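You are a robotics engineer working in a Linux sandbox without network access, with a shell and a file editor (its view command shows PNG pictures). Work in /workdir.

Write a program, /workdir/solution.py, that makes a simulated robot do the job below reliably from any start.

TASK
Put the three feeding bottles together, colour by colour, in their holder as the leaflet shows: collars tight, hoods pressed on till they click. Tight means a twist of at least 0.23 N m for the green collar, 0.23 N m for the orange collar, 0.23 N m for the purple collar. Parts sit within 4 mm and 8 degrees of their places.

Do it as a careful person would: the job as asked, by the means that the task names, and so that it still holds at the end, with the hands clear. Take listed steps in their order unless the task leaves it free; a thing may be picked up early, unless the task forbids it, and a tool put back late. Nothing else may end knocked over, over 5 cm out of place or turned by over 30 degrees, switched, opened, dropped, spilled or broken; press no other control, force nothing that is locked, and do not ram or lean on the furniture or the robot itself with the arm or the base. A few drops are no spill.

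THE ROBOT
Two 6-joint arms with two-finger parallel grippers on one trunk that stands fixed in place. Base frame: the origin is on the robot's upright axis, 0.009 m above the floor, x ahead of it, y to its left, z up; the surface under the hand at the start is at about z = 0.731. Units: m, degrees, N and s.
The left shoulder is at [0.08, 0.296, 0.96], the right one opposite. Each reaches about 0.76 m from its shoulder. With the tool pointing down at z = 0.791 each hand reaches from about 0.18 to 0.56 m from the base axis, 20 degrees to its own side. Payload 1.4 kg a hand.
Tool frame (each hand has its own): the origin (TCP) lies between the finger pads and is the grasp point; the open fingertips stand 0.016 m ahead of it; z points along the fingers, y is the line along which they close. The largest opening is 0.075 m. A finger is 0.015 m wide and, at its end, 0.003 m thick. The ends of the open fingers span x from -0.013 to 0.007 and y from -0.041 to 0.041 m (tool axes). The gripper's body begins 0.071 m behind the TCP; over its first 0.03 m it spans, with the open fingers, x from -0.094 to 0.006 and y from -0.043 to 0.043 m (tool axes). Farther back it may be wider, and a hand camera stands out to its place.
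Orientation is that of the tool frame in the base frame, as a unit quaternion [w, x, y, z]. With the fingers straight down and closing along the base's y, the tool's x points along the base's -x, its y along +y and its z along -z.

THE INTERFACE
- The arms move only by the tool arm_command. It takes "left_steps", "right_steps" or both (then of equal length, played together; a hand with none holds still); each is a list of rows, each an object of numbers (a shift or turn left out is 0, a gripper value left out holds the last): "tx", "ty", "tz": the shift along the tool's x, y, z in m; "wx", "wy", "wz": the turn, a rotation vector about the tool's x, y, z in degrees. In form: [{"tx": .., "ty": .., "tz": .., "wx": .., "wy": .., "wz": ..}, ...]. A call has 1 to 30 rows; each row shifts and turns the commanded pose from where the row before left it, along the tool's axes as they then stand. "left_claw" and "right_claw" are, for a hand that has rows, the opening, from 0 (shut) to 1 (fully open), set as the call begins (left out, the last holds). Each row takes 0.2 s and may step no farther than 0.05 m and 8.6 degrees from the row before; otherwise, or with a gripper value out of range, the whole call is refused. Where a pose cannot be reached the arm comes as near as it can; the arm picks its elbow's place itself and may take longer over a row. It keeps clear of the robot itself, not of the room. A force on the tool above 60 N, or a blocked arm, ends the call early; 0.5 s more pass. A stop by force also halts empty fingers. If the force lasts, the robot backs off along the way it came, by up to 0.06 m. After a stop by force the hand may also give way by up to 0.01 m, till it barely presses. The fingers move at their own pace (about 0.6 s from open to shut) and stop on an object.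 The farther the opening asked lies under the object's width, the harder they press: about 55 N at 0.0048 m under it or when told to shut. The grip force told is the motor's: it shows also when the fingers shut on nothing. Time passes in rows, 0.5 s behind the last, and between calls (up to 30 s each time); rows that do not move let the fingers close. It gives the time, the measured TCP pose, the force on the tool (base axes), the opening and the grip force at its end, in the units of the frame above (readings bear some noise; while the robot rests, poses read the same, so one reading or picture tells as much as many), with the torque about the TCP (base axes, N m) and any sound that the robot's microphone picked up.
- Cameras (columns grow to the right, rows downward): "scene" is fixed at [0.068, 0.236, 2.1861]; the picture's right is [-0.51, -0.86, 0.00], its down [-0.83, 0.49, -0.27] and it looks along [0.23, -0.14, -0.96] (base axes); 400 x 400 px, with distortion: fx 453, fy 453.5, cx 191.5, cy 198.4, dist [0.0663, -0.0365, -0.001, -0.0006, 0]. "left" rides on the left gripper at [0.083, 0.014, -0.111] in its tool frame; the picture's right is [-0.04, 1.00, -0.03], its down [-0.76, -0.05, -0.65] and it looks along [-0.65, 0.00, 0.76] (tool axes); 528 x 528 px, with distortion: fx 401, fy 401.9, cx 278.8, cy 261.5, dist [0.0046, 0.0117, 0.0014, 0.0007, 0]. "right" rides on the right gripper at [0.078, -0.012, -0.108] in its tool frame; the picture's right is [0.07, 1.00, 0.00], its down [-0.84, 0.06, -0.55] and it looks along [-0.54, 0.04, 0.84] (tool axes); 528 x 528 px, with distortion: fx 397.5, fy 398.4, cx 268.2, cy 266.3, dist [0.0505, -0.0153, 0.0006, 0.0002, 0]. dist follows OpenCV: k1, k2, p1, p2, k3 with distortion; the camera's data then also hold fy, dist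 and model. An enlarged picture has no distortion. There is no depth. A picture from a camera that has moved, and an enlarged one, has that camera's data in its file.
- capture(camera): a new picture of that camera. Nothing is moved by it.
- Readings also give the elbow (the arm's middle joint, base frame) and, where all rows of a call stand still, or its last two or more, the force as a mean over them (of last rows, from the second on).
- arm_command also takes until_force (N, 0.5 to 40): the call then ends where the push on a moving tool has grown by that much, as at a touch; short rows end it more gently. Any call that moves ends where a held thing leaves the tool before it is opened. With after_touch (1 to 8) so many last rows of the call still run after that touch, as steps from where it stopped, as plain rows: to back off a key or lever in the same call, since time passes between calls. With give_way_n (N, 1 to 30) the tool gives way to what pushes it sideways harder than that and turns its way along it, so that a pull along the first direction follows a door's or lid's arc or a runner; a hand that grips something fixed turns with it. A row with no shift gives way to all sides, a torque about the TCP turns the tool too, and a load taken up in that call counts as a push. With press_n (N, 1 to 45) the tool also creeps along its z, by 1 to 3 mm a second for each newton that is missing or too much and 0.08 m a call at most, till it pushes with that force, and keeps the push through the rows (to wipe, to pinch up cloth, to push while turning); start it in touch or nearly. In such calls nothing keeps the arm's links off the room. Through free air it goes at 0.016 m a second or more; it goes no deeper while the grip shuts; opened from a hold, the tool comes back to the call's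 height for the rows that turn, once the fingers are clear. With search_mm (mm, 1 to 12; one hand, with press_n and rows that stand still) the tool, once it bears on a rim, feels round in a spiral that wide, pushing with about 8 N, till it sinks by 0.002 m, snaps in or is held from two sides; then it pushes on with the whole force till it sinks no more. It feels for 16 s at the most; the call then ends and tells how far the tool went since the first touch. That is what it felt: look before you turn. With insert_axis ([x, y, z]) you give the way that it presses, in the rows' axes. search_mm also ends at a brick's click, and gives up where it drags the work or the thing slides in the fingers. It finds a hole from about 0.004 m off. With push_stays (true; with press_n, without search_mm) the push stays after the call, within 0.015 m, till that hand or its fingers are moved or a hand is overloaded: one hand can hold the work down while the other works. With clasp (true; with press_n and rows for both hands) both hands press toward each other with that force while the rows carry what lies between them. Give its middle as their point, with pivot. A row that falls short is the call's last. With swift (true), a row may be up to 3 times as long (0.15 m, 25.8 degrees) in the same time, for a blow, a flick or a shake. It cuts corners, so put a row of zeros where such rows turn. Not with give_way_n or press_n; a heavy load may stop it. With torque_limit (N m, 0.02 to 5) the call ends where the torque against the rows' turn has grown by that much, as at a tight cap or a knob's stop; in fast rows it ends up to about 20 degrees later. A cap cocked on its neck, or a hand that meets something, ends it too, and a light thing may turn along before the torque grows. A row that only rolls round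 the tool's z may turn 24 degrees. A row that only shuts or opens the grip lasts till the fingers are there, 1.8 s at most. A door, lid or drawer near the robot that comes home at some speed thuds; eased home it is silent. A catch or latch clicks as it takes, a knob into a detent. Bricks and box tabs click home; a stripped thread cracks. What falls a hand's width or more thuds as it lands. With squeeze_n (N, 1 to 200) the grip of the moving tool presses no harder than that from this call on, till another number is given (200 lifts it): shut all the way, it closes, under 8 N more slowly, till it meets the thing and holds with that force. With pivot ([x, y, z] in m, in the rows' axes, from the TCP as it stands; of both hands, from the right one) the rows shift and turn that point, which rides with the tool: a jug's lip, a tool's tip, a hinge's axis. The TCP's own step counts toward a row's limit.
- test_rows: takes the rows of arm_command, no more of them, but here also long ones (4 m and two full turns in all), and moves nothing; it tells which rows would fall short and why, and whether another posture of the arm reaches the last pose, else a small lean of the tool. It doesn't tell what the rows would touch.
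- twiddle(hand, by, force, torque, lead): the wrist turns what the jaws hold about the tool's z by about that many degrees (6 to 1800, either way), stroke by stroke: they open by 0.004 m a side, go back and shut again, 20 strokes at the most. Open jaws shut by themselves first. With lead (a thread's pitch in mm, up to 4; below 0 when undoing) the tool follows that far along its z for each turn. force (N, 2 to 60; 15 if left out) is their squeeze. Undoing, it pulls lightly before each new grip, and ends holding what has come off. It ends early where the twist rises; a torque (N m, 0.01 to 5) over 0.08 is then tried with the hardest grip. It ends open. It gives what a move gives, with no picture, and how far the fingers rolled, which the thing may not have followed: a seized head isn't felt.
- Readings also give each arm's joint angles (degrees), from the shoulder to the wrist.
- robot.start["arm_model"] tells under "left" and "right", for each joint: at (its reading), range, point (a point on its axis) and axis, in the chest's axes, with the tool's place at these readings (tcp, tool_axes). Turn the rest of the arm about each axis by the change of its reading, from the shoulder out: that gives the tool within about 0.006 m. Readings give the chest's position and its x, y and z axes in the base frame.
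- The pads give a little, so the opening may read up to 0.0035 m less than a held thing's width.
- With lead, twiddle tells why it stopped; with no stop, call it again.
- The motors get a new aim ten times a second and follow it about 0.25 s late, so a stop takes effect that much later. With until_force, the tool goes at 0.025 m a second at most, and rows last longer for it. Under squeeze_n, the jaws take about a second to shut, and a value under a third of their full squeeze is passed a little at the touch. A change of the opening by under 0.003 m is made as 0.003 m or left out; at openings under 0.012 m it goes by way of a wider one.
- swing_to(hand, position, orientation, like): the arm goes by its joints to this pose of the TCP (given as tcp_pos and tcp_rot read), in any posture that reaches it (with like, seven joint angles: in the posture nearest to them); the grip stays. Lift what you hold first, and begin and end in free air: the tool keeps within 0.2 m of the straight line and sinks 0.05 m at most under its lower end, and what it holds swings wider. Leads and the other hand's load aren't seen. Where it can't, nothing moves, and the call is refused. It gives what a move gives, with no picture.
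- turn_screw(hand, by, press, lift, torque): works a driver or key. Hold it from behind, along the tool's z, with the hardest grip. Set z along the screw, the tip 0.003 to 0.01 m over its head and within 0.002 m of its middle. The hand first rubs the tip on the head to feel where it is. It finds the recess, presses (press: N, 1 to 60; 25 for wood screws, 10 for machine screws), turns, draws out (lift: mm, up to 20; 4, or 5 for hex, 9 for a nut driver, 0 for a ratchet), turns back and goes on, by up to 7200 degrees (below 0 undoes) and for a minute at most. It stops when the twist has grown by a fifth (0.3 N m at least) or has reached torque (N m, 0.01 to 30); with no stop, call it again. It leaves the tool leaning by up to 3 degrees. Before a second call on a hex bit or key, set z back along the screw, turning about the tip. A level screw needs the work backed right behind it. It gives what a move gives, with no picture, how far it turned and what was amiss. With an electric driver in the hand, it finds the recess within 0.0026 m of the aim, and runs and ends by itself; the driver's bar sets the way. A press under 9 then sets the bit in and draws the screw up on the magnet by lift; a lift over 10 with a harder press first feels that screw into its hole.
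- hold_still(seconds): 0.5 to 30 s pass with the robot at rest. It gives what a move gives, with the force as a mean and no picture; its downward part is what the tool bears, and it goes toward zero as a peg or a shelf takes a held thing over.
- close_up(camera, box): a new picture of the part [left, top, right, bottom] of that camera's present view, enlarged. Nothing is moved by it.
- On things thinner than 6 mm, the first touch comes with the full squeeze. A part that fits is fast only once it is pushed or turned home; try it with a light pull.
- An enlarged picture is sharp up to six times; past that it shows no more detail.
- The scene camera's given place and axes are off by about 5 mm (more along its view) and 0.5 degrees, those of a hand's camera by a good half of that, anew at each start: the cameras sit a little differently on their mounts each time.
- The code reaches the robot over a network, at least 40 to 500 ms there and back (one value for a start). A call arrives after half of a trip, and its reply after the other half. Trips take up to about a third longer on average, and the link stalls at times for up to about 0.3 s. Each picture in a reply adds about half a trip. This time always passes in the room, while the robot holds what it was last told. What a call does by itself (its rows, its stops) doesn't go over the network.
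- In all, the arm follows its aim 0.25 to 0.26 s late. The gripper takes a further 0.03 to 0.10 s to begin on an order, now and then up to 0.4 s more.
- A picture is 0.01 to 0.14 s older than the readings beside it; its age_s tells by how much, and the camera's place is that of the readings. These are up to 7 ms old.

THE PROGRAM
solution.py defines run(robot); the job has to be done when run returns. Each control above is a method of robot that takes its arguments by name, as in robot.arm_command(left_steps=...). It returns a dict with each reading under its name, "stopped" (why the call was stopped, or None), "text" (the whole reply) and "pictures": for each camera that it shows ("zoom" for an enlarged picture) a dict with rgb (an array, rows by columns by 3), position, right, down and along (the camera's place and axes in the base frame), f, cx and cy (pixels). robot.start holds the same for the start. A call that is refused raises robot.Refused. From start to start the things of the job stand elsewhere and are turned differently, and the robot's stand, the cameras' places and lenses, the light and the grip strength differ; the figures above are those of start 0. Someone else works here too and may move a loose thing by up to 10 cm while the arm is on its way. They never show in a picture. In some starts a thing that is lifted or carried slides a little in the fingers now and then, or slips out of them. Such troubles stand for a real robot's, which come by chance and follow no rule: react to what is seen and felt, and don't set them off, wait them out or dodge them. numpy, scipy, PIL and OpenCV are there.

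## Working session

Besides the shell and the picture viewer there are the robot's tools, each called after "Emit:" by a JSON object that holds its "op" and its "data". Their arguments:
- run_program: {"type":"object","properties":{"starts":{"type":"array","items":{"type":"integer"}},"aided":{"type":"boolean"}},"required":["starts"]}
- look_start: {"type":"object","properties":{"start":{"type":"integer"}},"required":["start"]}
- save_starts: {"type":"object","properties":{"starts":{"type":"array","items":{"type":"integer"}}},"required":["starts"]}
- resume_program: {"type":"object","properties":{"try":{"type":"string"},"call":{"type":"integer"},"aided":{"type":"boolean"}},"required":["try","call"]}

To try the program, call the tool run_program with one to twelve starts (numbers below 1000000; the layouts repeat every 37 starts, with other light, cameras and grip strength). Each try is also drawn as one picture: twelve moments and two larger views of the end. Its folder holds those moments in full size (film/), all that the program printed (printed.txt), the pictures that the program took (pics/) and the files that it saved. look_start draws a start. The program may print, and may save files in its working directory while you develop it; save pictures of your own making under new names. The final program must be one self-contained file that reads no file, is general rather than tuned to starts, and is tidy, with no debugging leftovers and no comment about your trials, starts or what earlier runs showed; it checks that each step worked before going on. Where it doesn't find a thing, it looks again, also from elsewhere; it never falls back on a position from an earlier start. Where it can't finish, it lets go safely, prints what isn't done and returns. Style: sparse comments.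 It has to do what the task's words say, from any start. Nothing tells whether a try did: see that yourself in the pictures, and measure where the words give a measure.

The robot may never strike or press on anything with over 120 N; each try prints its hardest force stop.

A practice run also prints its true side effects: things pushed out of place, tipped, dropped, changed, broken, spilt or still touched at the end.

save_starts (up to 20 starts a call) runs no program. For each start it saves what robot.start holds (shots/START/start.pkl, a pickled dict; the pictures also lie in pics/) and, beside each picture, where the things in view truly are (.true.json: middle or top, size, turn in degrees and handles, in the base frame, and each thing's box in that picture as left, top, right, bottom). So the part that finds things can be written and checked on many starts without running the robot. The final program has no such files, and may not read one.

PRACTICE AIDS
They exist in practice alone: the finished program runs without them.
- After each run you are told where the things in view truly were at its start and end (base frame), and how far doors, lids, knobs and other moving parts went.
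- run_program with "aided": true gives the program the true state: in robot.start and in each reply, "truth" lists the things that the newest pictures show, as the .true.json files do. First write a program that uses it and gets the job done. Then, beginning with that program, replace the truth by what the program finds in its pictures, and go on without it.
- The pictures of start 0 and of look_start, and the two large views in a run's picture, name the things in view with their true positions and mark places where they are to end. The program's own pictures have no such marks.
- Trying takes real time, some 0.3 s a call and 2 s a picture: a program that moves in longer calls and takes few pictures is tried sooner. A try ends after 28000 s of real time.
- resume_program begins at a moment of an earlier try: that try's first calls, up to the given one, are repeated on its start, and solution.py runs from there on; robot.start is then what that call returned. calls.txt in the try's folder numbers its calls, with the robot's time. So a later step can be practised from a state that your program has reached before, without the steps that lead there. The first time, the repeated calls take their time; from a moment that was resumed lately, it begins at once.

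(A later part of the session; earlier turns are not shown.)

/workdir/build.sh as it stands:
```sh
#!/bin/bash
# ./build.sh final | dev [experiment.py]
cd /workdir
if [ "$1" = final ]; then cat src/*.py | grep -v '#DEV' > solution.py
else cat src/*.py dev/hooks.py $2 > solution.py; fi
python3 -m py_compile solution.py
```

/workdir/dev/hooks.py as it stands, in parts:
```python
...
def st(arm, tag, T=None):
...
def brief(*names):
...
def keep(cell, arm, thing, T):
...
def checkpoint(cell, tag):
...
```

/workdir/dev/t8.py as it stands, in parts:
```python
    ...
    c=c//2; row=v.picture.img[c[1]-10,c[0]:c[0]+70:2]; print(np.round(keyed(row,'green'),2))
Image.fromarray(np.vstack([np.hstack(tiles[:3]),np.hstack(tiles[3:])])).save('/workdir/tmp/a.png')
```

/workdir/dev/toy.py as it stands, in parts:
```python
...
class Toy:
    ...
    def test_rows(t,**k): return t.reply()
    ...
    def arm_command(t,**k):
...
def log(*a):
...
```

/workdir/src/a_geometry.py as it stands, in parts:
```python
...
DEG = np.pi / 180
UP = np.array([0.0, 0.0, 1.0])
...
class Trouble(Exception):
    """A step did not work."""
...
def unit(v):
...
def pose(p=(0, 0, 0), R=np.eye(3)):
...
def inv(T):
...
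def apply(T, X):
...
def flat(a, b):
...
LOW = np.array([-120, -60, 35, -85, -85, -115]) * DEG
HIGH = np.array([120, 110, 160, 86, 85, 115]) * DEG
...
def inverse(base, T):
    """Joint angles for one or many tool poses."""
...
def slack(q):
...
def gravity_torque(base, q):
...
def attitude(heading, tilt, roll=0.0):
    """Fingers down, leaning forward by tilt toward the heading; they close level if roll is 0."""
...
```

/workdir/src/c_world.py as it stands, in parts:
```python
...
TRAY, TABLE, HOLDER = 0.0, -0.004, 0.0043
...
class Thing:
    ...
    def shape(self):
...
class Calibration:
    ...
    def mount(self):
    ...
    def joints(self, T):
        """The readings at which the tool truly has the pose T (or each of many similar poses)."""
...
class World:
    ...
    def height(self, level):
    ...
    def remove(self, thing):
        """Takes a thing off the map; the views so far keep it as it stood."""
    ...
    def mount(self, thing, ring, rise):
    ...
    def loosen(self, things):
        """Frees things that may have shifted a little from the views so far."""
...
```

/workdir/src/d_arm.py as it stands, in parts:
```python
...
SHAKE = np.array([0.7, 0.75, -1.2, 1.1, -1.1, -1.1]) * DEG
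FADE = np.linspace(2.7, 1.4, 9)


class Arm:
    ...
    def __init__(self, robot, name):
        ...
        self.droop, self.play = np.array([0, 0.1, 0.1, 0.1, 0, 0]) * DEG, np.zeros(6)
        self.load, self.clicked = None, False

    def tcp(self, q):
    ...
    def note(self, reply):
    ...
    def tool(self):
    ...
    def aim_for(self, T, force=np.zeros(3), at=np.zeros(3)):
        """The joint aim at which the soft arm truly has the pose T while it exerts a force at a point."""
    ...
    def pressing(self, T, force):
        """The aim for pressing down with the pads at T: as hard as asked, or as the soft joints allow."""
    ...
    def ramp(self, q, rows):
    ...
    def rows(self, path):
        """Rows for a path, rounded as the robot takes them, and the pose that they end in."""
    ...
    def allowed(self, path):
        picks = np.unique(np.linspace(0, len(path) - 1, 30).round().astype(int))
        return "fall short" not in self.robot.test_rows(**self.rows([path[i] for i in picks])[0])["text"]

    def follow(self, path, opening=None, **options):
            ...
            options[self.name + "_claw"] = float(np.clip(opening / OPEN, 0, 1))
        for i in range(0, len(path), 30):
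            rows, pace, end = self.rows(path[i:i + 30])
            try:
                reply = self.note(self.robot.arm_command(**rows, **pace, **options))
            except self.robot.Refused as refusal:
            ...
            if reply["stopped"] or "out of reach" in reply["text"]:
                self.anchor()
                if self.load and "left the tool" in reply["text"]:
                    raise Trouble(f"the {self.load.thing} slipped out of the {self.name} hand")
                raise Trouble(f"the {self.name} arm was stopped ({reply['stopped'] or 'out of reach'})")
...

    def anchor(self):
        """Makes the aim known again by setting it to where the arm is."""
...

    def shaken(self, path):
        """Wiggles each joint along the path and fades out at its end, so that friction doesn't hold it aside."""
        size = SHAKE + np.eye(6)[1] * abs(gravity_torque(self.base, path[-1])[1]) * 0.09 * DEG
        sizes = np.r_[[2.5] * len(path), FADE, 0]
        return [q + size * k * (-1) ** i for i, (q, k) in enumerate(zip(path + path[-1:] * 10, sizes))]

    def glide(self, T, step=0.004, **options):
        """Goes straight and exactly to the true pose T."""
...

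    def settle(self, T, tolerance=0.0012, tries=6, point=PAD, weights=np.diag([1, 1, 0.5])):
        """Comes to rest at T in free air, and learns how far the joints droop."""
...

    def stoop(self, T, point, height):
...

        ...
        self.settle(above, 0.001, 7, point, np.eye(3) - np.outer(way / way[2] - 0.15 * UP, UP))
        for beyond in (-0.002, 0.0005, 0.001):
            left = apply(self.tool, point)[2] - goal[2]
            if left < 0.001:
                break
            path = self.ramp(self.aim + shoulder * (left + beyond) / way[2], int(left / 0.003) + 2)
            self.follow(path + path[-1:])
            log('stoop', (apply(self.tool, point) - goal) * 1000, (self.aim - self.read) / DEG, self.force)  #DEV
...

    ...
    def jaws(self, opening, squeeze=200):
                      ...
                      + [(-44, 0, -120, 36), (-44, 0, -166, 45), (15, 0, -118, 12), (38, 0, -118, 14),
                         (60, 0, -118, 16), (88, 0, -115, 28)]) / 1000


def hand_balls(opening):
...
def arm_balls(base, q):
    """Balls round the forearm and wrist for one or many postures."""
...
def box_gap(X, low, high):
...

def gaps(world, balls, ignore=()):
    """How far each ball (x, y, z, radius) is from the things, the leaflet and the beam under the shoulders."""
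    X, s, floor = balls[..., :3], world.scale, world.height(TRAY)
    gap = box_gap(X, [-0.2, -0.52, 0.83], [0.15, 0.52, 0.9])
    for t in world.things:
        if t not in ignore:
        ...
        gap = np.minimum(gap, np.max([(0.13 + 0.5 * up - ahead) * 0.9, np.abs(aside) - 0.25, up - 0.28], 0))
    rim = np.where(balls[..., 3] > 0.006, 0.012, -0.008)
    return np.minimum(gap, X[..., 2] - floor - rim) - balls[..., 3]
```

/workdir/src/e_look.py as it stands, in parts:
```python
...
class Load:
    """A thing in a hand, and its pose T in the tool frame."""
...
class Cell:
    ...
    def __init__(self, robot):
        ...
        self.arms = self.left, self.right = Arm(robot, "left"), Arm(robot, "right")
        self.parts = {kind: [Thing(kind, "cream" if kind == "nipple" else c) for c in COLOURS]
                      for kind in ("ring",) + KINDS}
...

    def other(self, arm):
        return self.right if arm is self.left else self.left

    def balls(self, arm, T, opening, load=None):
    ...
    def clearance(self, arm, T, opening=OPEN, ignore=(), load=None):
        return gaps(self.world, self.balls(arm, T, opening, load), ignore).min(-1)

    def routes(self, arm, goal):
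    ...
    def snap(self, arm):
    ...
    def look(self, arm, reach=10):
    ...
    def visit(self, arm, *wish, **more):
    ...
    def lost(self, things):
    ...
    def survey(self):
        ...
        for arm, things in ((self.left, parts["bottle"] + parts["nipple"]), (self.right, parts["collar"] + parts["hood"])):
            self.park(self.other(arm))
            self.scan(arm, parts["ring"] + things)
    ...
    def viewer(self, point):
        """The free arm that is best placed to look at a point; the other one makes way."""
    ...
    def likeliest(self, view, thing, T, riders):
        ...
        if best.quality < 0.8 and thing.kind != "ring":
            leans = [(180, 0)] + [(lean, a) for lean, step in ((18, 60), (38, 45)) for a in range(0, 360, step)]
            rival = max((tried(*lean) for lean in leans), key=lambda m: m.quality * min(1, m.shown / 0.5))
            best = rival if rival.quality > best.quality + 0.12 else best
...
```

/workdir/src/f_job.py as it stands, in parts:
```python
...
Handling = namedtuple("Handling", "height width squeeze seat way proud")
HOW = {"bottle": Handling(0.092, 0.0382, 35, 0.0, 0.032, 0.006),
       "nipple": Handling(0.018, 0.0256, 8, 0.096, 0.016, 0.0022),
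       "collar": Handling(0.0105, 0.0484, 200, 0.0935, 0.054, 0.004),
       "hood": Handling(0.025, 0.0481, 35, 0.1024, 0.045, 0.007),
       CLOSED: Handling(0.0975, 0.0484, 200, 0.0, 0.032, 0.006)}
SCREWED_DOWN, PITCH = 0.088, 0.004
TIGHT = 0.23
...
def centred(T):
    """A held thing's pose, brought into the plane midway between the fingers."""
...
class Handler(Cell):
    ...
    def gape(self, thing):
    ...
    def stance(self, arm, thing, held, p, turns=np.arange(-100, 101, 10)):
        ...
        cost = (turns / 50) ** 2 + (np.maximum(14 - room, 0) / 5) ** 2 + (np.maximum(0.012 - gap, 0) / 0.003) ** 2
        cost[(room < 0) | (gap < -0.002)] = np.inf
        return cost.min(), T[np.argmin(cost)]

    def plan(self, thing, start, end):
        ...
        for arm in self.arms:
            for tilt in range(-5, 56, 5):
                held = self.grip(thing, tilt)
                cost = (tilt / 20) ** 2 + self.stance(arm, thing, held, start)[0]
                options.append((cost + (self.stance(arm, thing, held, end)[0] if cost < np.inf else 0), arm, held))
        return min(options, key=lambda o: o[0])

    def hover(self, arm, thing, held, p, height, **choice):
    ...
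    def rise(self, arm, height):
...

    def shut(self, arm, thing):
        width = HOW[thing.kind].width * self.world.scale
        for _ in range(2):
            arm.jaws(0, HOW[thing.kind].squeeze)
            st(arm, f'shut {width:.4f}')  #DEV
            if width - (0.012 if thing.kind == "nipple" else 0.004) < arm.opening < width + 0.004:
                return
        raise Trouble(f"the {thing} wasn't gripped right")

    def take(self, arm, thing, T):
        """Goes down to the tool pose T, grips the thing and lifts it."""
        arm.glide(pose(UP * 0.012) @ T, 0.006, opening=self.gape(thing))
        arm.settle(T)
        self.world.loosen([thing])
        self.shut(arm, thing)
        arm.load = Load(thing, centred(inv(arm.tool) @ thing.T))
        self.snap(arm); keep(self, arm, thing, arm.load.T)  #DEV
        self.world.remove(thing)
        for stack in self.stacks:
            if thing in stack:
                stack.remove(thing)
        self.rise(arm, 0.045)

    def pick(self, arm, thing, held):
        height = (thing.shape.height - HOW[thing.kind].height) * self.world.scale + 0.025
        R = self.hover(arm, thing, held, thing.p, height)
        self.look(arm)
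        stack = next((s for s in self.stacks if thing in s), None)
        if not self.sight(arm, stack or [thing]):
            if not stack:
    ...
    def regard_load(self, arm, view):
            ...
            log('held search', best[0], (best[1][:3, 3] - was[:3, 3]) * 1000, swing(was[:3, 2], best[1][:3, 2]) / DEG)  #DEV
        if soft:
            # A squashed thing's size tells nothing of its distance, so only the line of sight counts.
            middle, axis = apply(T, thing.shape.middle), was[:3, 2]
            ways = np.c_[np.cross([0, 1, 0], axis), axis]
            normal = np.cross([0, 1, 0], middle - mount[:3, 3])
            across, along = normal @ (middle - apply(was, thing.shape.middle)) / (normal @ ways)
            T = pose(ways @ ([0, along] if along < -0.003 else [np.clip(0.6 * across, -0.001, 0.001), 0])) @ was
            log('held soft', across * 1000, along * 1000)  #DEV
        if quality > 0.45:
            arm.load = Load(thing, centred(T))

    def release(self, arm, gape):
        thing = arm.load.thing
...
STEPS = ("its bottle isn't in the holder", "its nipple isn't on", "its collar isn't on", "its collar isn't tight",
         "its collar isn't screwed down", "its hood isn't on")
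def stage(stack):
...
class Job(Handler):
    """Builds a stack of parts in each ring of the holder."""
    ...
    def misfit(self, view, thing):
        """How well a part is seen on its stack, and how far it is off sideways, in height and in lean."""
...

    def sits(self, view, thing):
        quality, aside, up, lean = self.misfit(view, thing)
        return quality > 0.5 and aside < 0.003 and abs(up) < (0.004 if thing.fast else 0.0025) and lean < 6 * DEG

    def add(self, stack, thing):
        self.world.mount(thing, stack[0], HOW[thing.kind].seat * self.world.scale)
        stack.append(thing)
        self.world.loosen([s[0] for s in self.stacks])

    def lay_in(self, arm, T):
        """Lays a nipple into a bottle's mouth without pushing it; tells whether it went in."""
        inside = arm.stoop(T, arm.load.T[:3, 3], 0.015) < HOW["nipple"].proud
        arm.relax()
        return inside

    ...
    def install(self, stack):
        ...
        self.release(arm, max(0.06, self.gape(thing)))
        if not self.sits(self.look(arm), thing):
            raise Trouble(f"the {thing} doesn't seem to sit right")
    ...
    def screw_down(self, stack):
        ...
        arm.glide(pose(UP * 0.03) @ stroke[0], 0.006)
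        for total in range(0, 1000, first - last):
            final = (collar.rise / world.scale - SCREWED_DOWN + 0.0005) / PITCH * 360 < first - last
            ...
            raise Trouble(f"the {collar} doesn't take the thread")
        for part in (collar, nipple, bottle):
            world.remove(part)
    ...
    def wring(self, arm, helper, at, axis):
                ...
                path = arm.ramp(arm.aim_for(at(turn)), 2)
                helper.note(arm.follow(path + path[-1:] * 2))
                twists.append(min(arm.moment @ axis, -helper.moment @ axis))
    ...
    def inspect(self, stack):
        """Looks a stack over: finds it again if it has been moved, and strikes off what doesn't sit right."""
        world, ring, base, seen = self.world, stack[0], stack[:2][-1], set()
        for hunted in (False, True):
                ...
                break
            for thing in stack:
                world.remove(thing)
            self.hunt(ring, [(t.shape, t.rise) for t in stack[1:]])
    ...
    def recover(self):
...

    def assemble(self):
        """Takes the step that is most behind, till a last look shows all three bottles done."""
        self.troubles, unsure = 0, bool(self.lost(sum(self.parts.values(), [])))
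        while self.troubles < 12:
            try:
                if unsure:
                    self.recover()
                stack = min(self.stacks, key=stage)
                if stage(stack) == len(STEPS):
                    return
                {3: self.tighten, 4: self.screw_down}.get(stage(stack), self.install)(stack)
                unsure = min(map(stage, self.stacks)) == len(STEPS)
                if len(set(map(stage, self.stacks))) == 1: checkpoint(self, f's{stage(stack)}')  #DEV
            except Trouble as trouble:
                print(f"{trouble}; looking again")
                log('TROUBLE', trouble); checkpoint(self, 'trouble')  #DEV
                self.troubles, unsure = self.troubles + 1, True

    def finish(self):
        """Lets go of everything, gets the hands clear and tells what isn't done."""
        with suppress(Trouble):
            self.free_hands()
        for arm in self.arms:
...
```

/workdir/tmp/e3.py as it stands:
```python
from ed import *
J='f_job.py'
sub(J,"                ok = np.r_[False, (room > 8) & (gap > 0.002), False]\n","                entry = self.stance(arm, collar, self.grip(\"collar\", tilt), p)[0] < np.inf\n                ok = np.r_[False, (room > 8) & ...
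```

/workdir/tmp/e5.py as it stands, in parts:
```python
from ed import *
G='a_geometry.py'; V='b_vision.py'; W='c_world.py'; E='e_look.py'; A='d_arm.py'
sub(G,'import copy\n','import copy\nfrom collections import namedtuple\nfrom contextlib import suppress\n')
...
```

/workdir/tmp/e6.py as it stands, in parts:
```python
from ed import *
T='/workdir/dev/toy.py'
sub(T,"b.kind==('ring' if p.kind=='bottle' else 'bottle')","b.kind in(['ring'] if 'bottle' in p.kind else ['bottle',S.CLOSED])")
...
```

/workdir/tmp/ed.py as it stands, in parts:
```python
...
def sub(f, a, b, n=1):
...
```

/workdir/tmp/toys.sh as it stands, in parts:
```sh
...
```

```bash
cd /workdir; cp -r src tmp/src_v4; cat > tmp/x_body.py <<'E'
def experiment(robot):
    job = Job(robot); rng = np.random.default_rng(0); out = []
    for arm in job.arms:
        arm.anchor(); n = 0
        while n < (700 if arm.side > 0 else 300):
            p = np.array([rng.uniform(0.12, 0.3), arm.side * rng.uniform(-0.05, 0.62), rng.uniform(0.73, 0.86)])
            b = np.arctan2(*(p - arm.base)[1::-1])
            T = pose(p, attitude(b + rng.uniform(-100, 100) * DEG, rng.uniform(-35, 40) * DEG))
            q = inverse(arm.base, T)
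            if slack(q) < -8 * DEG or np.abs(arm.tcp(q) - T).max() > 1e-4: continue
            B = np.vstack([np.c_[apply(T, hand_balls(0.075)[:, :3]), hand_balls(0.075)[:, 3]], arm_balls(arm.base, q)])
            g = (box_gap(B[:, :3], [-0.2, -0.52, 0.83], [0.15, 0.52, 0.9]) - B[:, 3]).min()
            if not -0.04 < g < 0.05: continue
            n += 1
            path = [arm.aim + (q - arm.aim) * k / 4 for k in (1, 2, 3, 4)]
            t = robot.r.test_rows(**arm.rows(path)[0])['text']
            out.append((arm.side, arm.base, T, q, t))
    pickle.dump(out, open('body.pkl', 'wb'))
E
./build.sh dev tmp/x_body.py
```

```text
(no output)
```

Emit:
{"op": "run_program", "data": {"starts": [28], "aided": true}}

```text
start 28: the program ran to its end; ended at 186 s after 1002 calls; force stops 0; side effects: none; picture: runs/032_start28/film.png
truly, at the start (base frame, m): bottle holder middle [0.392, 0.164, 0.753], turned -71.0 degrees; green feeding bottle middle [0.37, 0.541, 0.792], turned -10.0 degrees; silicone nipple middle [0.195, 0.498, 0.763], turned 53.0 degrees; orange feeding bottle middle [0.393, 0.392, 0.792], turned 24.0 degrees; silicone nipple middle [0.211, 0.413, 0.763], turned -65.0 degrees; purple feeding bottle middle [0.334, 0.437, 0.792], turned 25.0 degrees; green collar middle [0.375, -0.145, 0.752], turned 160.0 degrees; green hood middle [0.464, -0.119, 0.765], turned 166.0 degrees; orange collar middle [0.351, -0.06, 0.752], turned 49.0 degrees; orange hood middle [0.433, -0.036, 0.765], turned -170.0 degrees; purple collar middle [0.392, -0.245, 0.752], turned 57.0 degrees; purple hood middle [0.513, -0.208, 0.765], turned -89.0 degrees; collar tray middle [0.427, -0.146, 0.744], turned -73.0 degrees; bottle tray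 middle [0.299, 0.457, 0.744], turned -76.0 degrees; bottle set leaflet middle [0.674, 0.246, 0.871], turned -78.0 degrees
truly, at the end (base frame, m): bottle holder middle [0.392, 0.164, 0.753], turned -71.0 degrees; green feeding bottle middle [0.37, 0.541, 0.792], turned -10.0 degrees; silicone nipple middle [0.195, 0.498, 0.763], turned 53.0 degrees; orange feeding bottle middle [0.393, 0.392, 0.792], turned 24.0 degrees; silicone nipple middle [0.211, 0.413, 0.763], turned -65.0 degrees; purple feeding bottle middle [0.334, 0.437, 0.792], turned 25.0 degrees; green collar middle [0.375, -0.145, 0.752], turned 160.0 degrees; green hood middle [0.464, -0.119, 0.765], turned 166.0 degrees; orange collar middle [0.351, -0.06, 0.752], turned 49.0 degrees; orange hood middle [0.433, -0.036, 0.765], turned -170.0 degrees; purple collar middle [0.392, -0.245, 0.752], turned 57.0 degrees; purple hood middle [0.513, -0.208, 0.765], turned -89.0 degrees; collar tray middle [0.427, -0.146, 0.744], turned -73.0 degrees; bottle tray middle [0.299, 0.457, 0.744], turned -76.0 degrees; bottle set leaflet middle [0.674, 0.246, 0.871], turned -78.0 degrees
```

```bash
cd /workdir; cat > tmp/an_body.py <<'E'
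import sys,pickle,numpy as np,collections,re
sys.path.insert(0,'/workdir/dev')
src=''.join(open(f'/workdir/src/{f}.py').read() for f in ('a_geometry','b_vision','c_world','d_arm'))
exec(src)
D=pickle.load(open('/workdir/runs/032_start28/body.pkl','rb'))
print(collections.Counter(re.sub(r'[-\d.]+','#',d[4])[:150] for d in D).most_common(9))
bad=np.array(['row 4' in d[4] or 'last pose' in d[4] and 'no clear' in d[4] for d in D]); anyb=np.array(['fall short' in d[4] for d in D])
print(bad.sum(),anyb.sum())
Bs=[]
for s,base,T,q,t in D:
    h=hand_balls(.075); B=np.vstack([np.c_[apply(T,h[:,:3]),h[:,3]],arm_balls(base,q)]); Bs.append(B)
Bs=np.array(Bs); sl=np.array([slack(d[3]) for d in D])/DEG
use=bad|~anyb
g=(box_gap(Bs[...,:3],[-.2,-.52,.83],[.15,.52,.9])-Bs[...,3]); G=g.min(1)
for lo in np.arange(-.04,.05,.01):
    m=use&(G>=lo)&(G<lo+.01)&(sl>0); print(round(lo,2),m.sum(),bad[m].sum(), collections.Counter(g.argmin(1)[m&bad]).most_common(4), collections.Counter(g.argmin(1)[m&~bad]).most_common(3))
pickle.dump((Bs,bad,use,sl,[d[3] for d in D],[d[2] for d in D]),open('/workdir/tmp/body2.pkl','wb'))
E
python3 tmp/an_body.py | sed 's/np.int64//g' | cut -c1-1500
```

```text
[('every row is in reach', 595), ("left hand would fall short: row # (row #: the arm would meet the robot's body; short by # m and # degrees; no clear posture reaches the last pose from", 263), ("right hand would fall short: row # (row #: the arm would meet the robot's body; short by # m and # degrees; no clear posture reaches the last pose fro", 114), ("left hand would fall short: row #, # (row #: the arm would meet the robot's body; short by # m and # degrees; no clear posture reaches the last pose f", 20), ("right hand would fall short: row #, # (row #: the arm would meet the robot's body; short by # m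 and # degrees; no clear posture reaches the last pose ", 8)]
405 405
-0.04 152 111 [((42), 26), ((24), 9), ((20), 9), ((38), 8)] [((42), 26), ((40), 2), ((6), 2)]
-0.03 100 58 [((42), 24), ((38), 4), ((7), 3), ((24), 3)] [((42), 32), ((38), 2), ((30), 1)]
-0.02 103 62 [((42), 17), ((24), 8), ((28), 5), ((27), 4)] [((42), 23), ((30), 2), ((33), 2)]
-0.01 128 60 [((42), 18), ((10), 7), ((24), 7), ((27), 4)] [((42), 43), ((28), 3), ((24), 3)]
0.0 101 28 [((42), 9), ((27), 3), ((13), 3), ((10), 2)] [((42), 46), ((27), 5), ((30), 3)]
0.01 86 16 [((42), 5), ((10), 2), ((7), 1), ((34), 1)] [((42), 40), ((24), 7), ((30), 4)]
0.02 80 0 [] [((42), 38), ((27), 7), ((24), 6)]
0.03 99 0 [] [((42), 44), ((24), 11), ((27), 10)]
0.04 77 0 [] [((42), 33), ((13), 8), ((24), 7)]
```

```bash
cd /workdir; cat > tmp/an_body2.py <<'E'
import sys,pickle,numpy as np,collections
from scipy.optimize import minimize
exec(''.join(open(f'/workdir/src/{f}.py').read() for f in ('a_geometry','b_vision','c_world','d_arm')))
Bs,bad,use,sl,Q,T=pickle.load(open('/workdir/tmp/body2.pkl','rb')); T=np.array(T); Q=np.array(Q)
import matplotlib; matplotlib.use('Agg'); import matplotlib.pyplot as plt
g=(box_gap(Bs[...,:3],[-.2,-.52,.83],[.15,.52,.9])-Bs[...,3])
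cam=(g.argmin(1)==42)
f,a=plt.subplots(2,2,figsize=(13,9))
P=Bs[:,42]; c=np.where(bad,'r','g')
a[0,0].scatter(np.abs(P[cam,1]),P[cam,0],c=c[cam],s=10); a[0,1].scatter(P[cam,2],P[cam,0],c=c[cam],s=10)
P=Bs[np.arange(len(Bs)),g.argmin(1)]; m=~cam
a[1,0].scatter(np.abs(P[m,1]),P[m,0]-P[m,3],c=c[m],s=10); a[1,1].scatter(P[m,2],P[m,0]-P[m,3],c=c[m],s=10)
plt.tight_layout(); plt.savefig('/workdir/tmp/a.png',dpi=70)
E
python3 tmp/an_body2.py 2>&1 | tail -3
```

```text
    import matplotlib; matplotlib.use('Agg'); import matplotlib.pyplot as plt
    ^^^^^^^^^^^^^^^^^
ModuleNotFoundError: No module named 'matplotlib'
```

View /workdir/tmp/a.png

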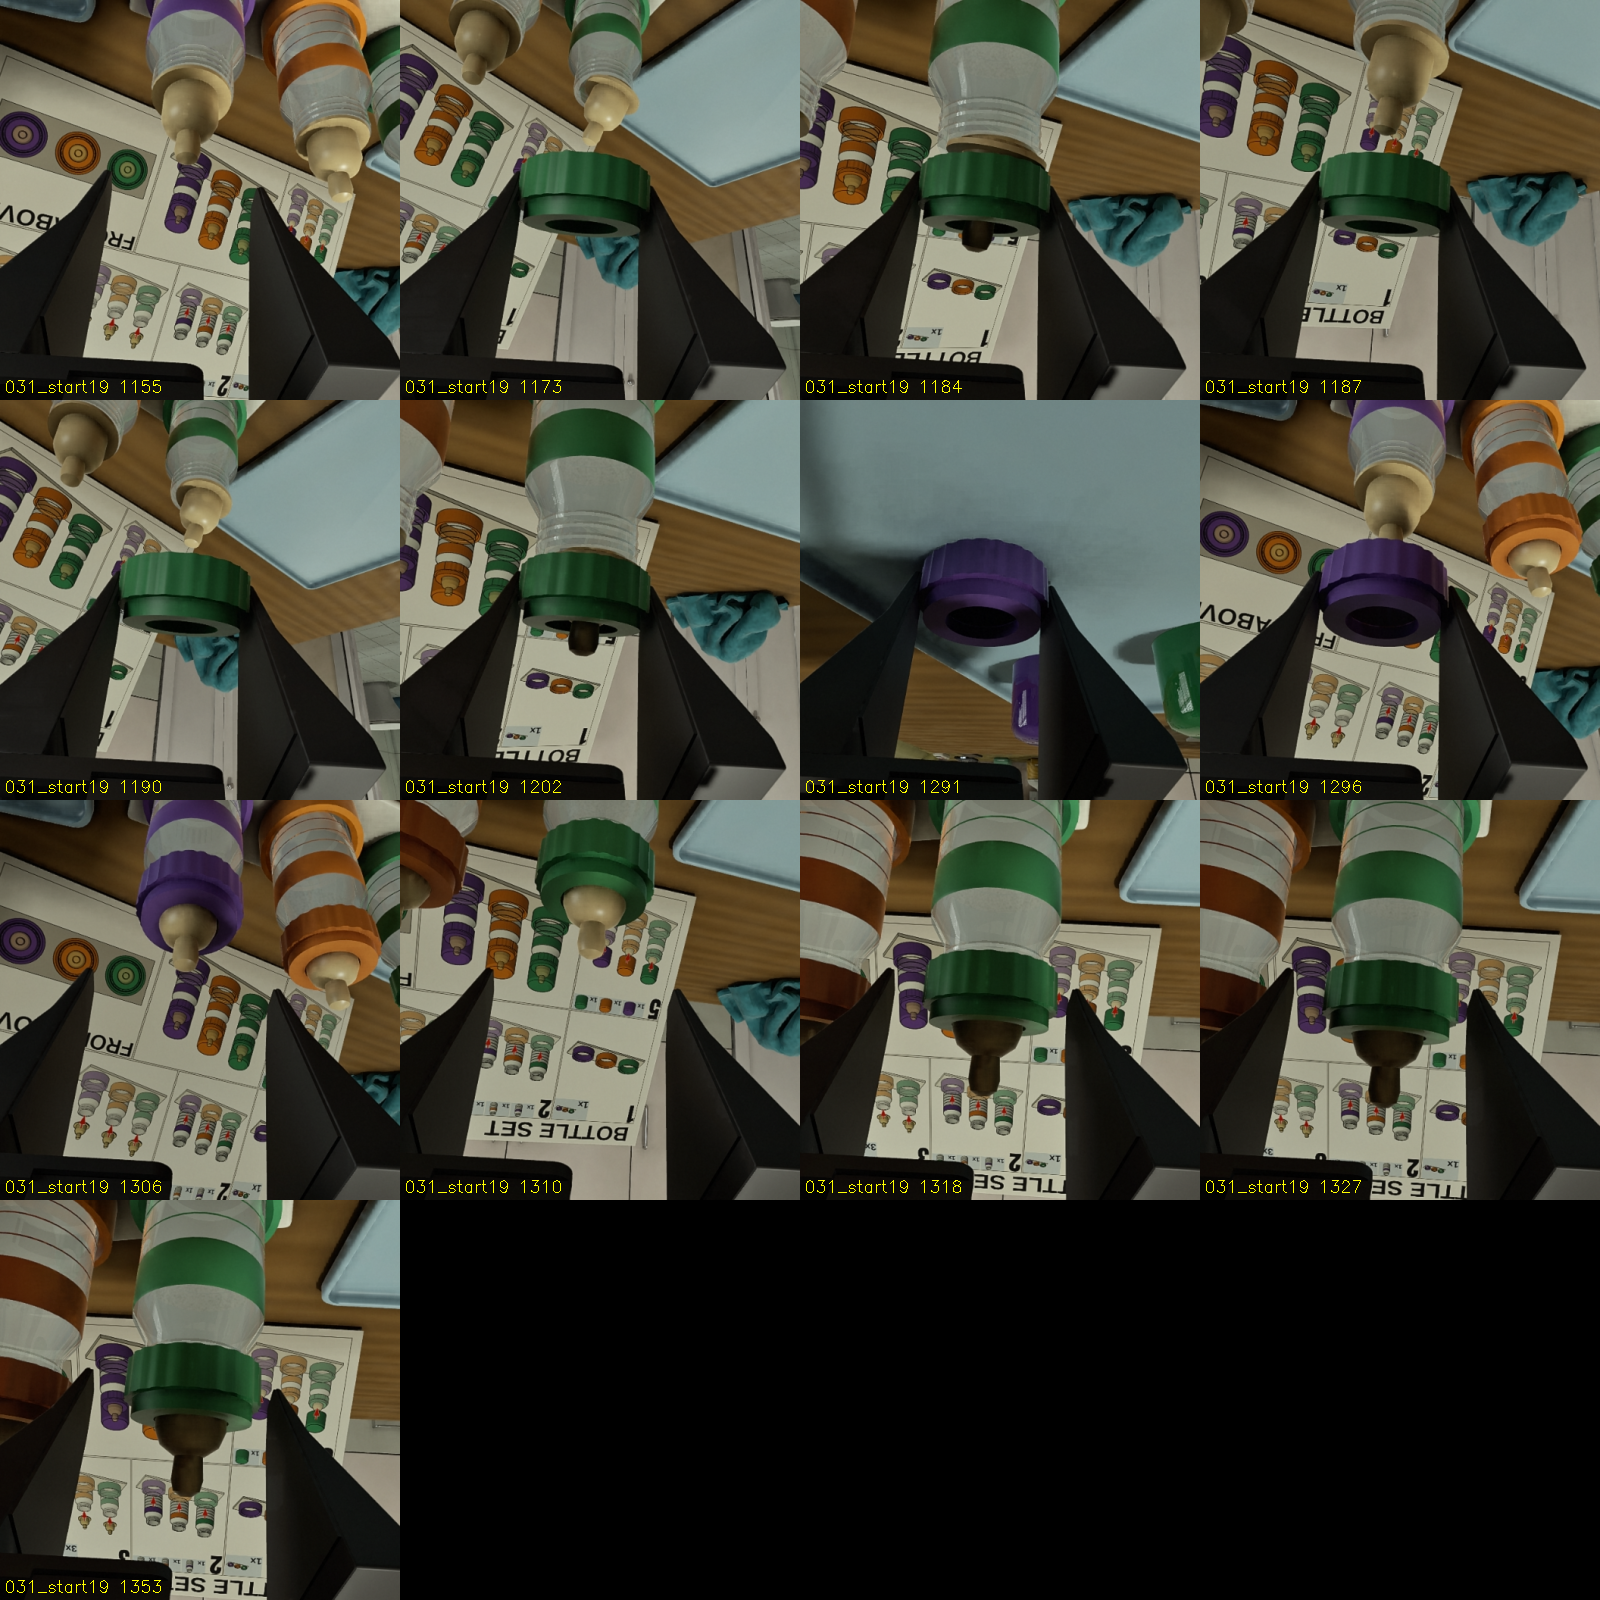

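```bash
cd /workdir; cat > tmp/an_body2.py <<'E'
import sys,pickle,numpy as np,collections
exec(''.join(open(f'/workdir/src/{f}.py').read() for f in ('a_geometry','b_vision','c_world','d_arm')))
Bs,bad,use,sl,Q,T=pickle.load(open('/workdir/tmp/body2.pkl','rb')); T=np.array(T); Q=np.array(Q)
g=(box_gap(Bs[...,:3],[-.2,-.52,.83],[.15,.52,.9])-Bs[...,3])
cam=(g.argmin(1)==42)
def pl(x,y,b,xr,yr):
    im=np.full((300,500,3),255,np.uint8)
    f=lambda x,y:(int((x-xr[0])/(xr[1]-xr[0])*500),int(300-(y-yr[0])/(yr[1]-yr[0])*300))
    for v in np.arange(0,1.2,.05): cv2.line(im,f(v,-9),f(v,9),(220,)*3); cv2.putText(im,f'{v:.2f}'[1:],(f(v,0)[0],295),0,.3,0); cv2.line(im,f(-9,v),f(9,v),(220,)*3); cv2.putText(im,f'{v:.2f}',(0,f(0,v)[1]),0,.3,0)
    for p,q,c in zip(x,y,b): cv2.circle(im,f(p,q),2,(0,0,255) if c else (0,160,0),-1)
    return im
P=Bs[cam,42]; r1=np.hstack([pl(np.abs(P[:,1]),P[:,0],bad[cam],(0,.7),(0,.25)),pl(P[:,2],P[:,0],bad[cam],(.75,1.02),(0,.25))])
P=Bs[np.arange(len(Bs)),g.argmin(1)][~cam]; r2=np.hstack([pl(np.abs(P[:,1]),P[:,0]-P[:,3],bad[~cam],(0,.7),(0,.25)),pl(P[:,2],P[:,0]-P[:,3],bad[~cam],(.75,1.02),(0,.25))])
cv2.imwrite('/workdir/tmp/a.png',np.vstack([r1,r2]))
E
python3 tmp/an_body2.py 2>&1 | tail -3
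```

```text
(no output)
```

View /workdir/tmp/a.png

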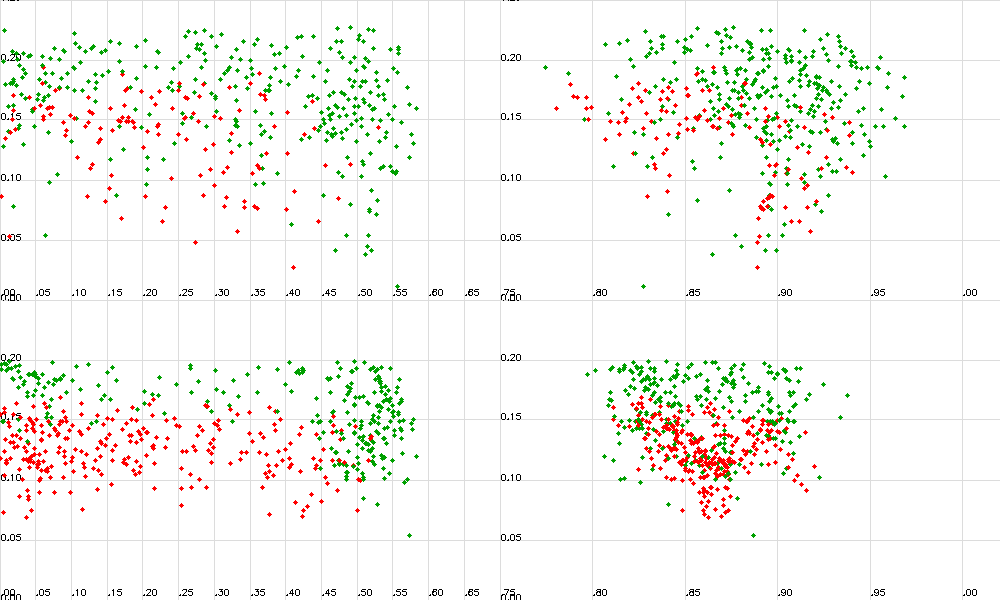

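```bash
cd /workdir; cat > tmp/an_body3.py <<'E'
import sys,pickle,numpy as np,collections
from scipy.optimize import differential_evolution as de
exec(''.join(open(f'/workdir/src/{f}.py').read() for f in ('a_geometry','b_vision','c_world','d_arm')))
Bs,bad,use,sl,Q,T=pickle.load(open('/workdir/tmp/body2.pkl','rb')); T=np.array(T); Q=np.array(Q)
def G(x):
    B=Bs.copy(); B[:,42,3]=x[4]; B[:,39:42,3]+=x[5]
    return (box_gap(B[...,:3],[-.2,-x[0],x[1]],[x[2],x[0],x[3]])-B[...,3])
def f(x): return np.logaddexp(0,np.where(bad,1,-1)*G(x).min(1)/.003).clip(0,4).sum()
r=de(f,[(.3,.52),(.7,.87),(.1,.2),(.85,.95),(-.05,.05),(-.04,.02)],seed=0,maxiter=40,popsize=10); print(r.x.round(3),r.fun)
g=G(r.x); M=g.min(1)
for lo in np.arange(-.03,.03,.005):
    m=(M>=lo)&(M<lo+.005); print(round(lo,3),m.sum(),bad[m].sum())
print((bad&(M>.03)).sum(),(~bad&(M<-.03)).sum())
E
python3 tmp/an_body3.py 2>&1 | tail -16
```

```text
[ 0.435  0.795  0.167  0.853  0.013 -0.   ] 69.75365171563577
-0.03 73 73
-0.025 50 50
-0.02 37 37
-0.015 55 54
-0.01 49 49
-0.005 40 32
0.0 40 6
0.005 36 1
0.01 47 2
0.015 51 0
0.02 41 0
0.025 41 1
1 0
```

```bash
cd /workdir; grep -h "out of reach," runs/031_*/log.txt | cut -c1-250 | head; python3 -c "
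import pickle; s=pickle.load(open('shots/0/start.pkl','rb')); m=s['arm_model']['left']; print(m['range'],m['at'])"; W=150 ./T 031_start19 1306 1330 | grep -v "misfit\| T " | head -12;  ./L 031_start19 | grep -B3 -A2 "out of reach," | cut -c1-150 | tail -7
```

```text
[1354 3164.1] >> arm_command None ["right hand out of reach, approached as far as the arm can: row 9 (row 9: the arm can't take that pose from this posture; short by 0.011 m and 1.0 degrees)"]
[154 311.5] >> arm_command None ["left hand out of reach, approached as far as the arm can: row 4 (row 4: the arm would meet the robot's body; short by 0.003 m and 4.0 degrees)"]
[[-148.0, 173.0], [-88.0, 118.0], [0.0, 0.0], [2.0, 175.0], [-88.0, 88.0], [2.0, 178.0], [-118.0, 118.0]] [12.56, 8.6, 0.0, 91.67, 79.51, 90.43, 12.19]
[1306 3045.2] view gr:0.74!0.1 gb:0.88!0.1 or:0.96!0.5 ob:0.95/0.2 cn:0.94/0.3 oc:0.92/0.3 pr:0.97!0.1 pb:0.81/0.3 cn:0.83/1.2 pc:0.90/0.4 [0.06 0.09 
[1306 3045.2] CHECKPOINT s4
[1306 3045.2] wrench right -10 -45 0.5997
[1306 3045.2] hover right green collar [0.598 -0.035 0.837] 0.36 [31.7 53. 61.4 25.2 -19.7 -30.3]
[1310 3054.0] view gb:1.00!0.1 cn:0.85!0.4 gc:0.82/0.5 cn:0.00!0.0 oc:0.97/0.3 [0. 0. 0.02 0.04 0.06 -0.05]
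[1313 3066.4] shut 0.0522 gap 0.001 F [-0.2 -0.1 1.2] M [-0.03 -0.05 0.01] open 50.8 54.0
[1314 3069.1] stroke err [2.9 -0.7 -6.1] [0.5 0.3 1.4] gap 0.113 F [-3.7 -1.5 15.8] M [-0.28 0.1 0.06] open 50.8 54.2
[1318 3075.8] total 35 collar at 91.0838
[1322 3088.4] shut 0.0522 gap 0.003 F [-0.3 -0.2 0.3] M [-0.01 -0.01 0.02] open 51.4 53.7
[1323 3091.0] stroke err [2.4 -1.1 -7.7] [0.8 0.8 1.5] gap 0.110 F [-2.9 -0.6 14.7] M [-0.25 0.12 0.07] open 51.4 54.1
[1327 3097.7] total 70 collar at 93.0275
[1353 3160.4] misfit nipple 0.1952 0.48 [-0.57 2.63 -1.05] [-1.26 0.44 0.]
[1353 3160.4] total 175 collar at 87.8676
[1353 3160.4] T holder [0.591, -0.109] z0.73 yaw-91.0 tilt0 bottle [0.593, -0.025] z0.739 yaw-158.0 tilt0 collar [0.593, -0.025] z0.837 yaw-148.0 tilt
[1354 3164.1] >> arm_command None ["right hand out of reach, approached as far as the arm can: row 9 (row 9: the arm cant take that pose from this pos
[1355 3165.2] TROUBLE the right arm was stopped (out of reach)
[1355 3165.2] CHECKPOINT trouble
```

```bash
cd /workdir; for r in 031_start7 031_start0 031_start20 031_start19 031_start18 031_start28; do ./L $r | awk '/ hover /{k=($6 ~ /^\[/)?$5:$6} / push /{gsub(/\]/,"",$8); s[k]=s[k]" "$8} END{for(k in s) print k, s[k]}'; done | sort | awk '{k=$1; $1=""; s[k]=s[k]" |"$0} END{for(k in s) print k, s[k]}'
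```

```text
hood  | -0.202 4.3 -0.911 | 4.43 4.16 4.7 -0.23 | 4.91 4.56
bottle  | -0.062 -0.156 -0.71 | -0.587 -0.75 -1.18 | -0.94 -1.32 -1.14 | -1.59 -1.44 -1.31 | 0.633 0.441 -0.22 | 1.15 -1.12 -0.491
collar  | -0.381 -0.114 0.008 | -1.47 -1.65 -1.16 | 0.677 0.94 0.33 | 11.3 11. 10.5 9. 8.5 8.6 -1.9 -1.48 -1.37
closed  | -1.04 -0.698 -1.08 | -1.12 -0.824 -1.01 | -1.69 -1.09 -0.577
```

```bash
cd /workdir/tmp; cat > e1.py <<'E'
from ed import *
A,L,J='d_arm.py','e_look.py','f_job.py'
sub(A,'FADE = np.linspace(2.7, 1.4, 9)\n','FADE = np.linspace(2.7, 1.4, 9)\nSPARE = np.array([20, 5, 13, 1.5, 2.5, 2.5]) * DEG\n')
sub(A,'self.load, self.clicked = None, False','self.partner, self.load, self.clicked = None, None, False')
sub(A,'''        for i in range(0, len(path), 30):
            rows, pace''','''        path = np.clip(path, LOW - SPARE, HIGH + SPARE)
        for i in range(0, len(path), 30):
            rows, pace''')
sub(A,'reply = self.note(self.robot.arm_command(**rows, **pace, **options))','reply = self.partner.note(self.note(self.robot.arm_command(**rows, **pace, **options)))')
sub(A,'''                self.anchor()
''','''                self.anchor()
                self.partner.anchor()
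''')
sub(A,'''    def shaken(self, path):''','''    def friction(self, q):
        """About how far each joint's aim must lead before the joint follows."""
        return SHAKE + np.eye(6)[1] * abs(gravity_torque(self.base, q)[1]) * 0.09 * DEG

    def shaken(self, path):''')
sub(A,'''        size = SHAKE + np.eye(6)[1] * abs(gravity_torque(self.base, path[-1])[1]) * 0.09 * DEG
        sizes = np.r_[[2.5] * len(path), FADE, 0]
''','''        size, sizes = self.friction(path[-1]), np.r_[[2.5] * len(path), FADE, 0]
''')
sub(A,'''        for beyond in (-0.002, 0.0005, 0.001):
            left = apply(self.tool, point)[2] - goal[2]
            if left < 0.001:
                break
            path = self.ramp(self.aim + shoulder * (left + beyond) / way[2], int(left / 0.003) + 2)
''','''        for beyond in (-0.002, 0.0005, 0.001, 0.002, 0.002):
            left = apply(self.tool, point)[2] - goal[2]
            spare = (1.65 * self.friction(q) - self.aim + self.read)[1] / DEG
            if left < 0.001 or spare < 0.1:
                break
            path = self.ramp(self.aim + shoulder * min((left + beyond) / way[2], spare + 0.2), int(left / 0.003) + 2)
''')
sub(A,'for beyond in (-0.002, 0.0005, 0.001, 0.002, 0.002):','for beyond in (-0.002, 0.0005, 0.001) + (0.0015,) * 5:')
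between(A,'def gaps(','    for t in world.things:','''def gaps(world, balls, ignore=()):
    """How far each ball (x, y, z, radius) is from the trays, the things and the leaflet."""
    X, s = balls[..., :3], world.scale
    gap = X[..., 2] - world.height(TRAY) - np.where(balls[..., 3] > 0.006, 0.012, -0.008)
''')
between(A,'    rim = np.where(balls',None,'    return gap - balls[..., 3]\n\n\n')
sub(A,'''                         (60, 0, -118, 16), (88, 0, -115, 28)]) / 1000
''','''                         (60, 0, -118, 16), (88, 0, -115, 25)]) / 1000
BEAM = np.array([[-0.2, -0.435, 0.795], [0.168, 0.435, 0.853]])
''')
sub(L,'''        self.parts = {kind''','''        self.left.partner, self.right.partner = self.right, self.left
        self.troubles, self.dice = 0, np.random.default_rng(0)
        self.parts = {kind''')
sub(L,'''    def other(self, arm):
        return self.right if arm is self.left else self.left
''','''    def whim(self, count=None):
        """A random extra cost, so that a step that has failed is tried in another way."""
        return 2 * max(self.troubles - 1, 0) * self.dice.random(count)
''')
sub(L,'self.other(arm)','arm.partner',0); sub(J,'self.other(arm)','arm.partner',0)
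sub(L,'''        return gaps(self.world, self.balls(arm, T, opening, load), ignore).min(-1)
''','''        """The room round the arm; that to the beam under the shoulders counts as the robot reckons it."""
        q = np.median(arm.cal.joints(T).reshape(-1, 6), 0)
        reckoned = self.balls(arm, T @ inv(arm.cal.tool(q)) @ arm.tcp(q), opening, load)
        return np.minimum(gaps(self.world, self.balls(arm, T, opening, load), ignore),
                          box_gap(reckoned[..., :3], *BEAM) - reckoned[..., 3]).min(-1)
''')
sub(L,'''            leans = [(180, 0)] + [(lean, a) for lean, step in ((18, 60), (38, 45)) for a in range(0, 360, step)]
''','''            leans = [(lean, a) for lean, step in ((18, 60), (38, 45), (180, 360)) for a in range(0, 360, step)]
''')
sub(J,'Handling(0.018, 0.0256, 8,','Handling(0.0205, 0.0256, 8,')
sub(J,'0.1024, 0.045, 0.007)','0.1024, 0.045, 0.0023)')
sub(J,'''        cost[(room < 0) | (gap < -0.002)] = np.inf
        return cost.min(), T[np.argmin(cost)]''','''        cost[(room < 0) | (gap < -0.002)] = np.inf
        best = np.argmin(cost + self.whim(len(cost)))
        return cost[best], T[best]''')
sub(J,'for tilt in range(-5, 56, 5):','for tilt in range(-25, 56, 5):')
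sub(J,'''arm, held))
        return min(options, key=lambda o: o[0])
''','''arm, held))
        return min(options, key=lambda o: o[0] + self.whim())
''')
between(J,'    def shut(','    def pick(','''    def shut(self, arm, thing):
        least, most = (-0.012, -0.0005) if thing.kind == "nipple" else (-0.004, 0.004)
        for _ in range(2):
            arm.jaws(0, HOW[thing.kind].squeeze)
            st(arm, f'shut {HOW[thing.kind].width * self.world.scale:.4f}')  #DEV
            if least < arm.opening - HOW[thing.kind].width * self.world.scale < most:
                return
        raise Trouble(f"the {thing} wasn't gripped right")

    def take(self, arm, thing, T):
        """Goes down to the tool pose T, follows the thing by one more look, grips it and lifts it."""
        was = thing.p
        arm.glide(pose(UP * 0.008) @ T, 0.006, opening=self.gape(thing))
        self.look(arm)
        log('take', (thing.p - was) * 1000, (arm.tool - T)[:3, 3] * 1000)  #DEV
        if flat(thing.p, was) > 0.008:
            raise Trouble(f"the {thing} has moved")
        arm.settle(pose(thing.p - was) @ T)
        self.world.loosen([thing])
        self.shut(arm, thing)
        arm.load = Load(thing, centred(inv(arm.tool) @ thing.T))
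        self.snap(arm); keep(self, arm, thing, arm.load.T)  #DEV
        self.world.remove(thing)
        for stack in self.stacks:
            if thing in stack:
                stack.remove(thing)
        self.rise(arm, 0.045)

''')
sub(A,'weights=np.diag([1, 1, 0.5])','weights=np.diag([1, 1, 0.6])')
between(J,'        if soft:\n            # A squashed','    def release(','''        if soft:
            # A squashed thing's size tells nothing of its distance, so only the line of sight counts.
            middle, axis = apply(T, thing.shape.middle), was[:3, 2]
            normal = unit(np.cross([0, 1, 0], middle - mount[:3, 3]))
            off = normal @ (middle - apply(was, thing.shape.middle))
            slid = off / (normal @ axis)
            T = pose(axis * slid if slid < -0.003 else normal * np.clip(off, -0.001, 0.001)) @ was
            log('held soft', off * 1000, slid * 1000)  #DEV
        if quality > (0.3 if soft else 0.45):
            arm.load = Load(thing, centred(T))

''')
between(J,'    def sits(','    def add(','''    def sits(self, view, thing):
        """How much a view speaks for (above 0) or against a part's sitting right on its stack."""
        quality, aside, up, lean = self.misfit(view, thing)
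        right = aside < 0.003 and abs(up) < (0.004 if thing.kind in ("collar", "hood") else 0.0025) and lean < 6 * DEG
        return quality - 0.58 if right else -0.15

    def glances(self, stack):
        """Views of a stack from several sides."""
        for turn, tilt in ((0, 20), (40, 10), (-40, 10), (0, 0)):
            arm = self.viewer(stack[0].p)
            if self.visit(arm, (stack[:2][-1].middle + stack[-1].middle) / 2, 0.24, turn, tilt):
                yield self.look(arm)

''')
sub(J,'if not self.sits(self.look(arm), thing):','if self.sits(self.look(arm), thing) < 0:')
between(J,'        for total in range(0, 1000','        for part in (collar, nipple, bottle):','''        for total in range(0, THREAD, first - last - 3):
            if total:
                arm.follow(arm.shaken([arm.aim_for(T) for T in stroke[-2::-1]]))
            arm.settle(stroke[0], 0.002)
            self.shut(arm, collar)
            path = [arm.pressing(T, 18 + 5 * min(self.troubles, 3)) for T in stroke]
            arm.follow(arm.ramp(path[0], 3) + path[1:] + path[-1:])
            st(arm, 'stroke', stroke[-1])  #DEV
            arm.follow(arm.ramp(arm.pressing(stroke[-1], 2), 4))
            arm.glide(stroke[-1])
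            arm.jaws(self.gape(collar))
            collar.rise = max(SCREWED_DOWN, collar.rise / world.scale - PITCH * (first - last) / 360) * world.scale
        self.rise(arm, 0.065)
        world.loosen([s[0] for s in self.stacks])
        sights = (self.misfit(view, collar) for view in self.glances(stack))
        proud = next((up for quality, _, up, _ in sights if quality > 0.6), 0.0055)
        brief(str(collar), collar.colour + ' feed', 'holder')  #DEV
        if proud > 0.002:
            collar.rise += proud
            raise Trouble(f"the {collar} hasn't run down")
''')
sub(J,'SCREWED_DOWN, PITCH = 0.088, 0.004','SCREWED_DOWN, PITCH, THREAD = 0.088, 0.004, 570')
sub(J,'helper.note(arm.follow(path + path[-1:] * 2))','arm.follow(path + path[-1:] * 2)')
between(J,'        world, ring, base, seen = ','            for thing in stack:\n                world.remove','''        world, ring, seen = self.world, stack[0], set()
        for hunted in (False, True):
            belief = 0
            for view in self.glances(stack):
                seen |= set(stack) & set(view.matches)
                belief += max(self.sits(view, stack[-1]), -0.15)
                if belief > 0.12:
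                    break
            if belief > 0 or seen and stack[-1].fast:
                return
            if seen or hunted:
                break
''')
between(J,'    def assemble(','    def finish(','''    def assemble(self):
        """Takes the step that is most behind, till a last look shows all three bottles done."""
        unsure, best = bool(self.lost(sum(self.parts.values(), []))), 0
        while self.troubles < 7:
            try:
                if unsure:
                    self.recover()
                stack = min(self.stacks, key=stage)
                if stage(stack) == len(STEPS):
                    return
                {3: self.tighten, 4: self.screw_down}.get(stage(stack), self.install)(stack)
                unsure = min(map(stage, self.stacks)) == len(STEPS)
                progress = sum({3: 4, 4: 3}.get(stage(s), stage(s)) for s in self.stacks)
                if progress > best:
                    self.troubles, best = 0, progress
                if len(set(map(stage, self.stacks))) == 1: checkpoint(self, f's{stage(stack)}')  #DEV
            except Trouble as trouble:
                print(f"{trouble}; looking again")
                self.troubles, unsure = self.troubles + 1, True
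                log('TROUBLE', trouble); checkpoint(self, 'trouble')  #DEV

''')
E
python3 e1.py; cd ..; ./build.sh dev; printf '%s\n' "28" "19" | tmp/toys.sh; ./L toy28 | grep -E "plan|hover left nipple" | cut -c1-120 | head -14
```

```text
the nipple wasn't gripped right; looking again
the nipple wasn't gripped right; looking again
green: not done, its nipple isn't on
orange: not done, its nipple isn't on
purple: not done, its nipple isn't on
toy ['28'] FAILED hits 0 clock 401 real 53 unused []
the nipple wasn't gripped right; looking again
the nipple wasn't gripped right; looking again
green: not done, its nipple isn't on
orange: not done, its nipple isn't on
purple: not done, its nipple isn't on
toy ['19'] FAILED hits 0 clock 532 real 68 unused []
[70 74.6] plan green bottle 0.0594
[95 126.5] plan orange bottle 0.0
[117 170.0] plan purple bottle 0.0625
[139 216.1] plan nipple 1.0244
[139 216.1] hover left nipple [0.211 0.412 0.744] 0.3871 [34.8 18.5 139.4 29.9 -1. -5.9]
[161 244.2] plan nipple 0.9864
[161 244.2] hover left nipple [0.211 0.412 0.744] 0.3623 [34.8 18.5 139.5 29.8 -1. -5.8]
[183 270.7] plan nipple 1.2836
[183 270.7] hover left nipple [0.211 0.412 0.744] 1.2866 [25.9 15.7 143.7 27.3 1.4 -36.9]
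[205 296.8] plan nipple 1.9042
[205 296.8] hover left nipple [0.211 0.412 0.744] 1.8642 [26.9 11. 148.6 23.2 -1.7 -48.]
[227 322.7] plan nipple 1.2366
[227 322.7] hover left nipple [0.211 0.413 0.744] 0.6066 [37.2 18.6 139.3 30. -1.7 1.7]
[249 350.0] plan nipple 1.9963
```

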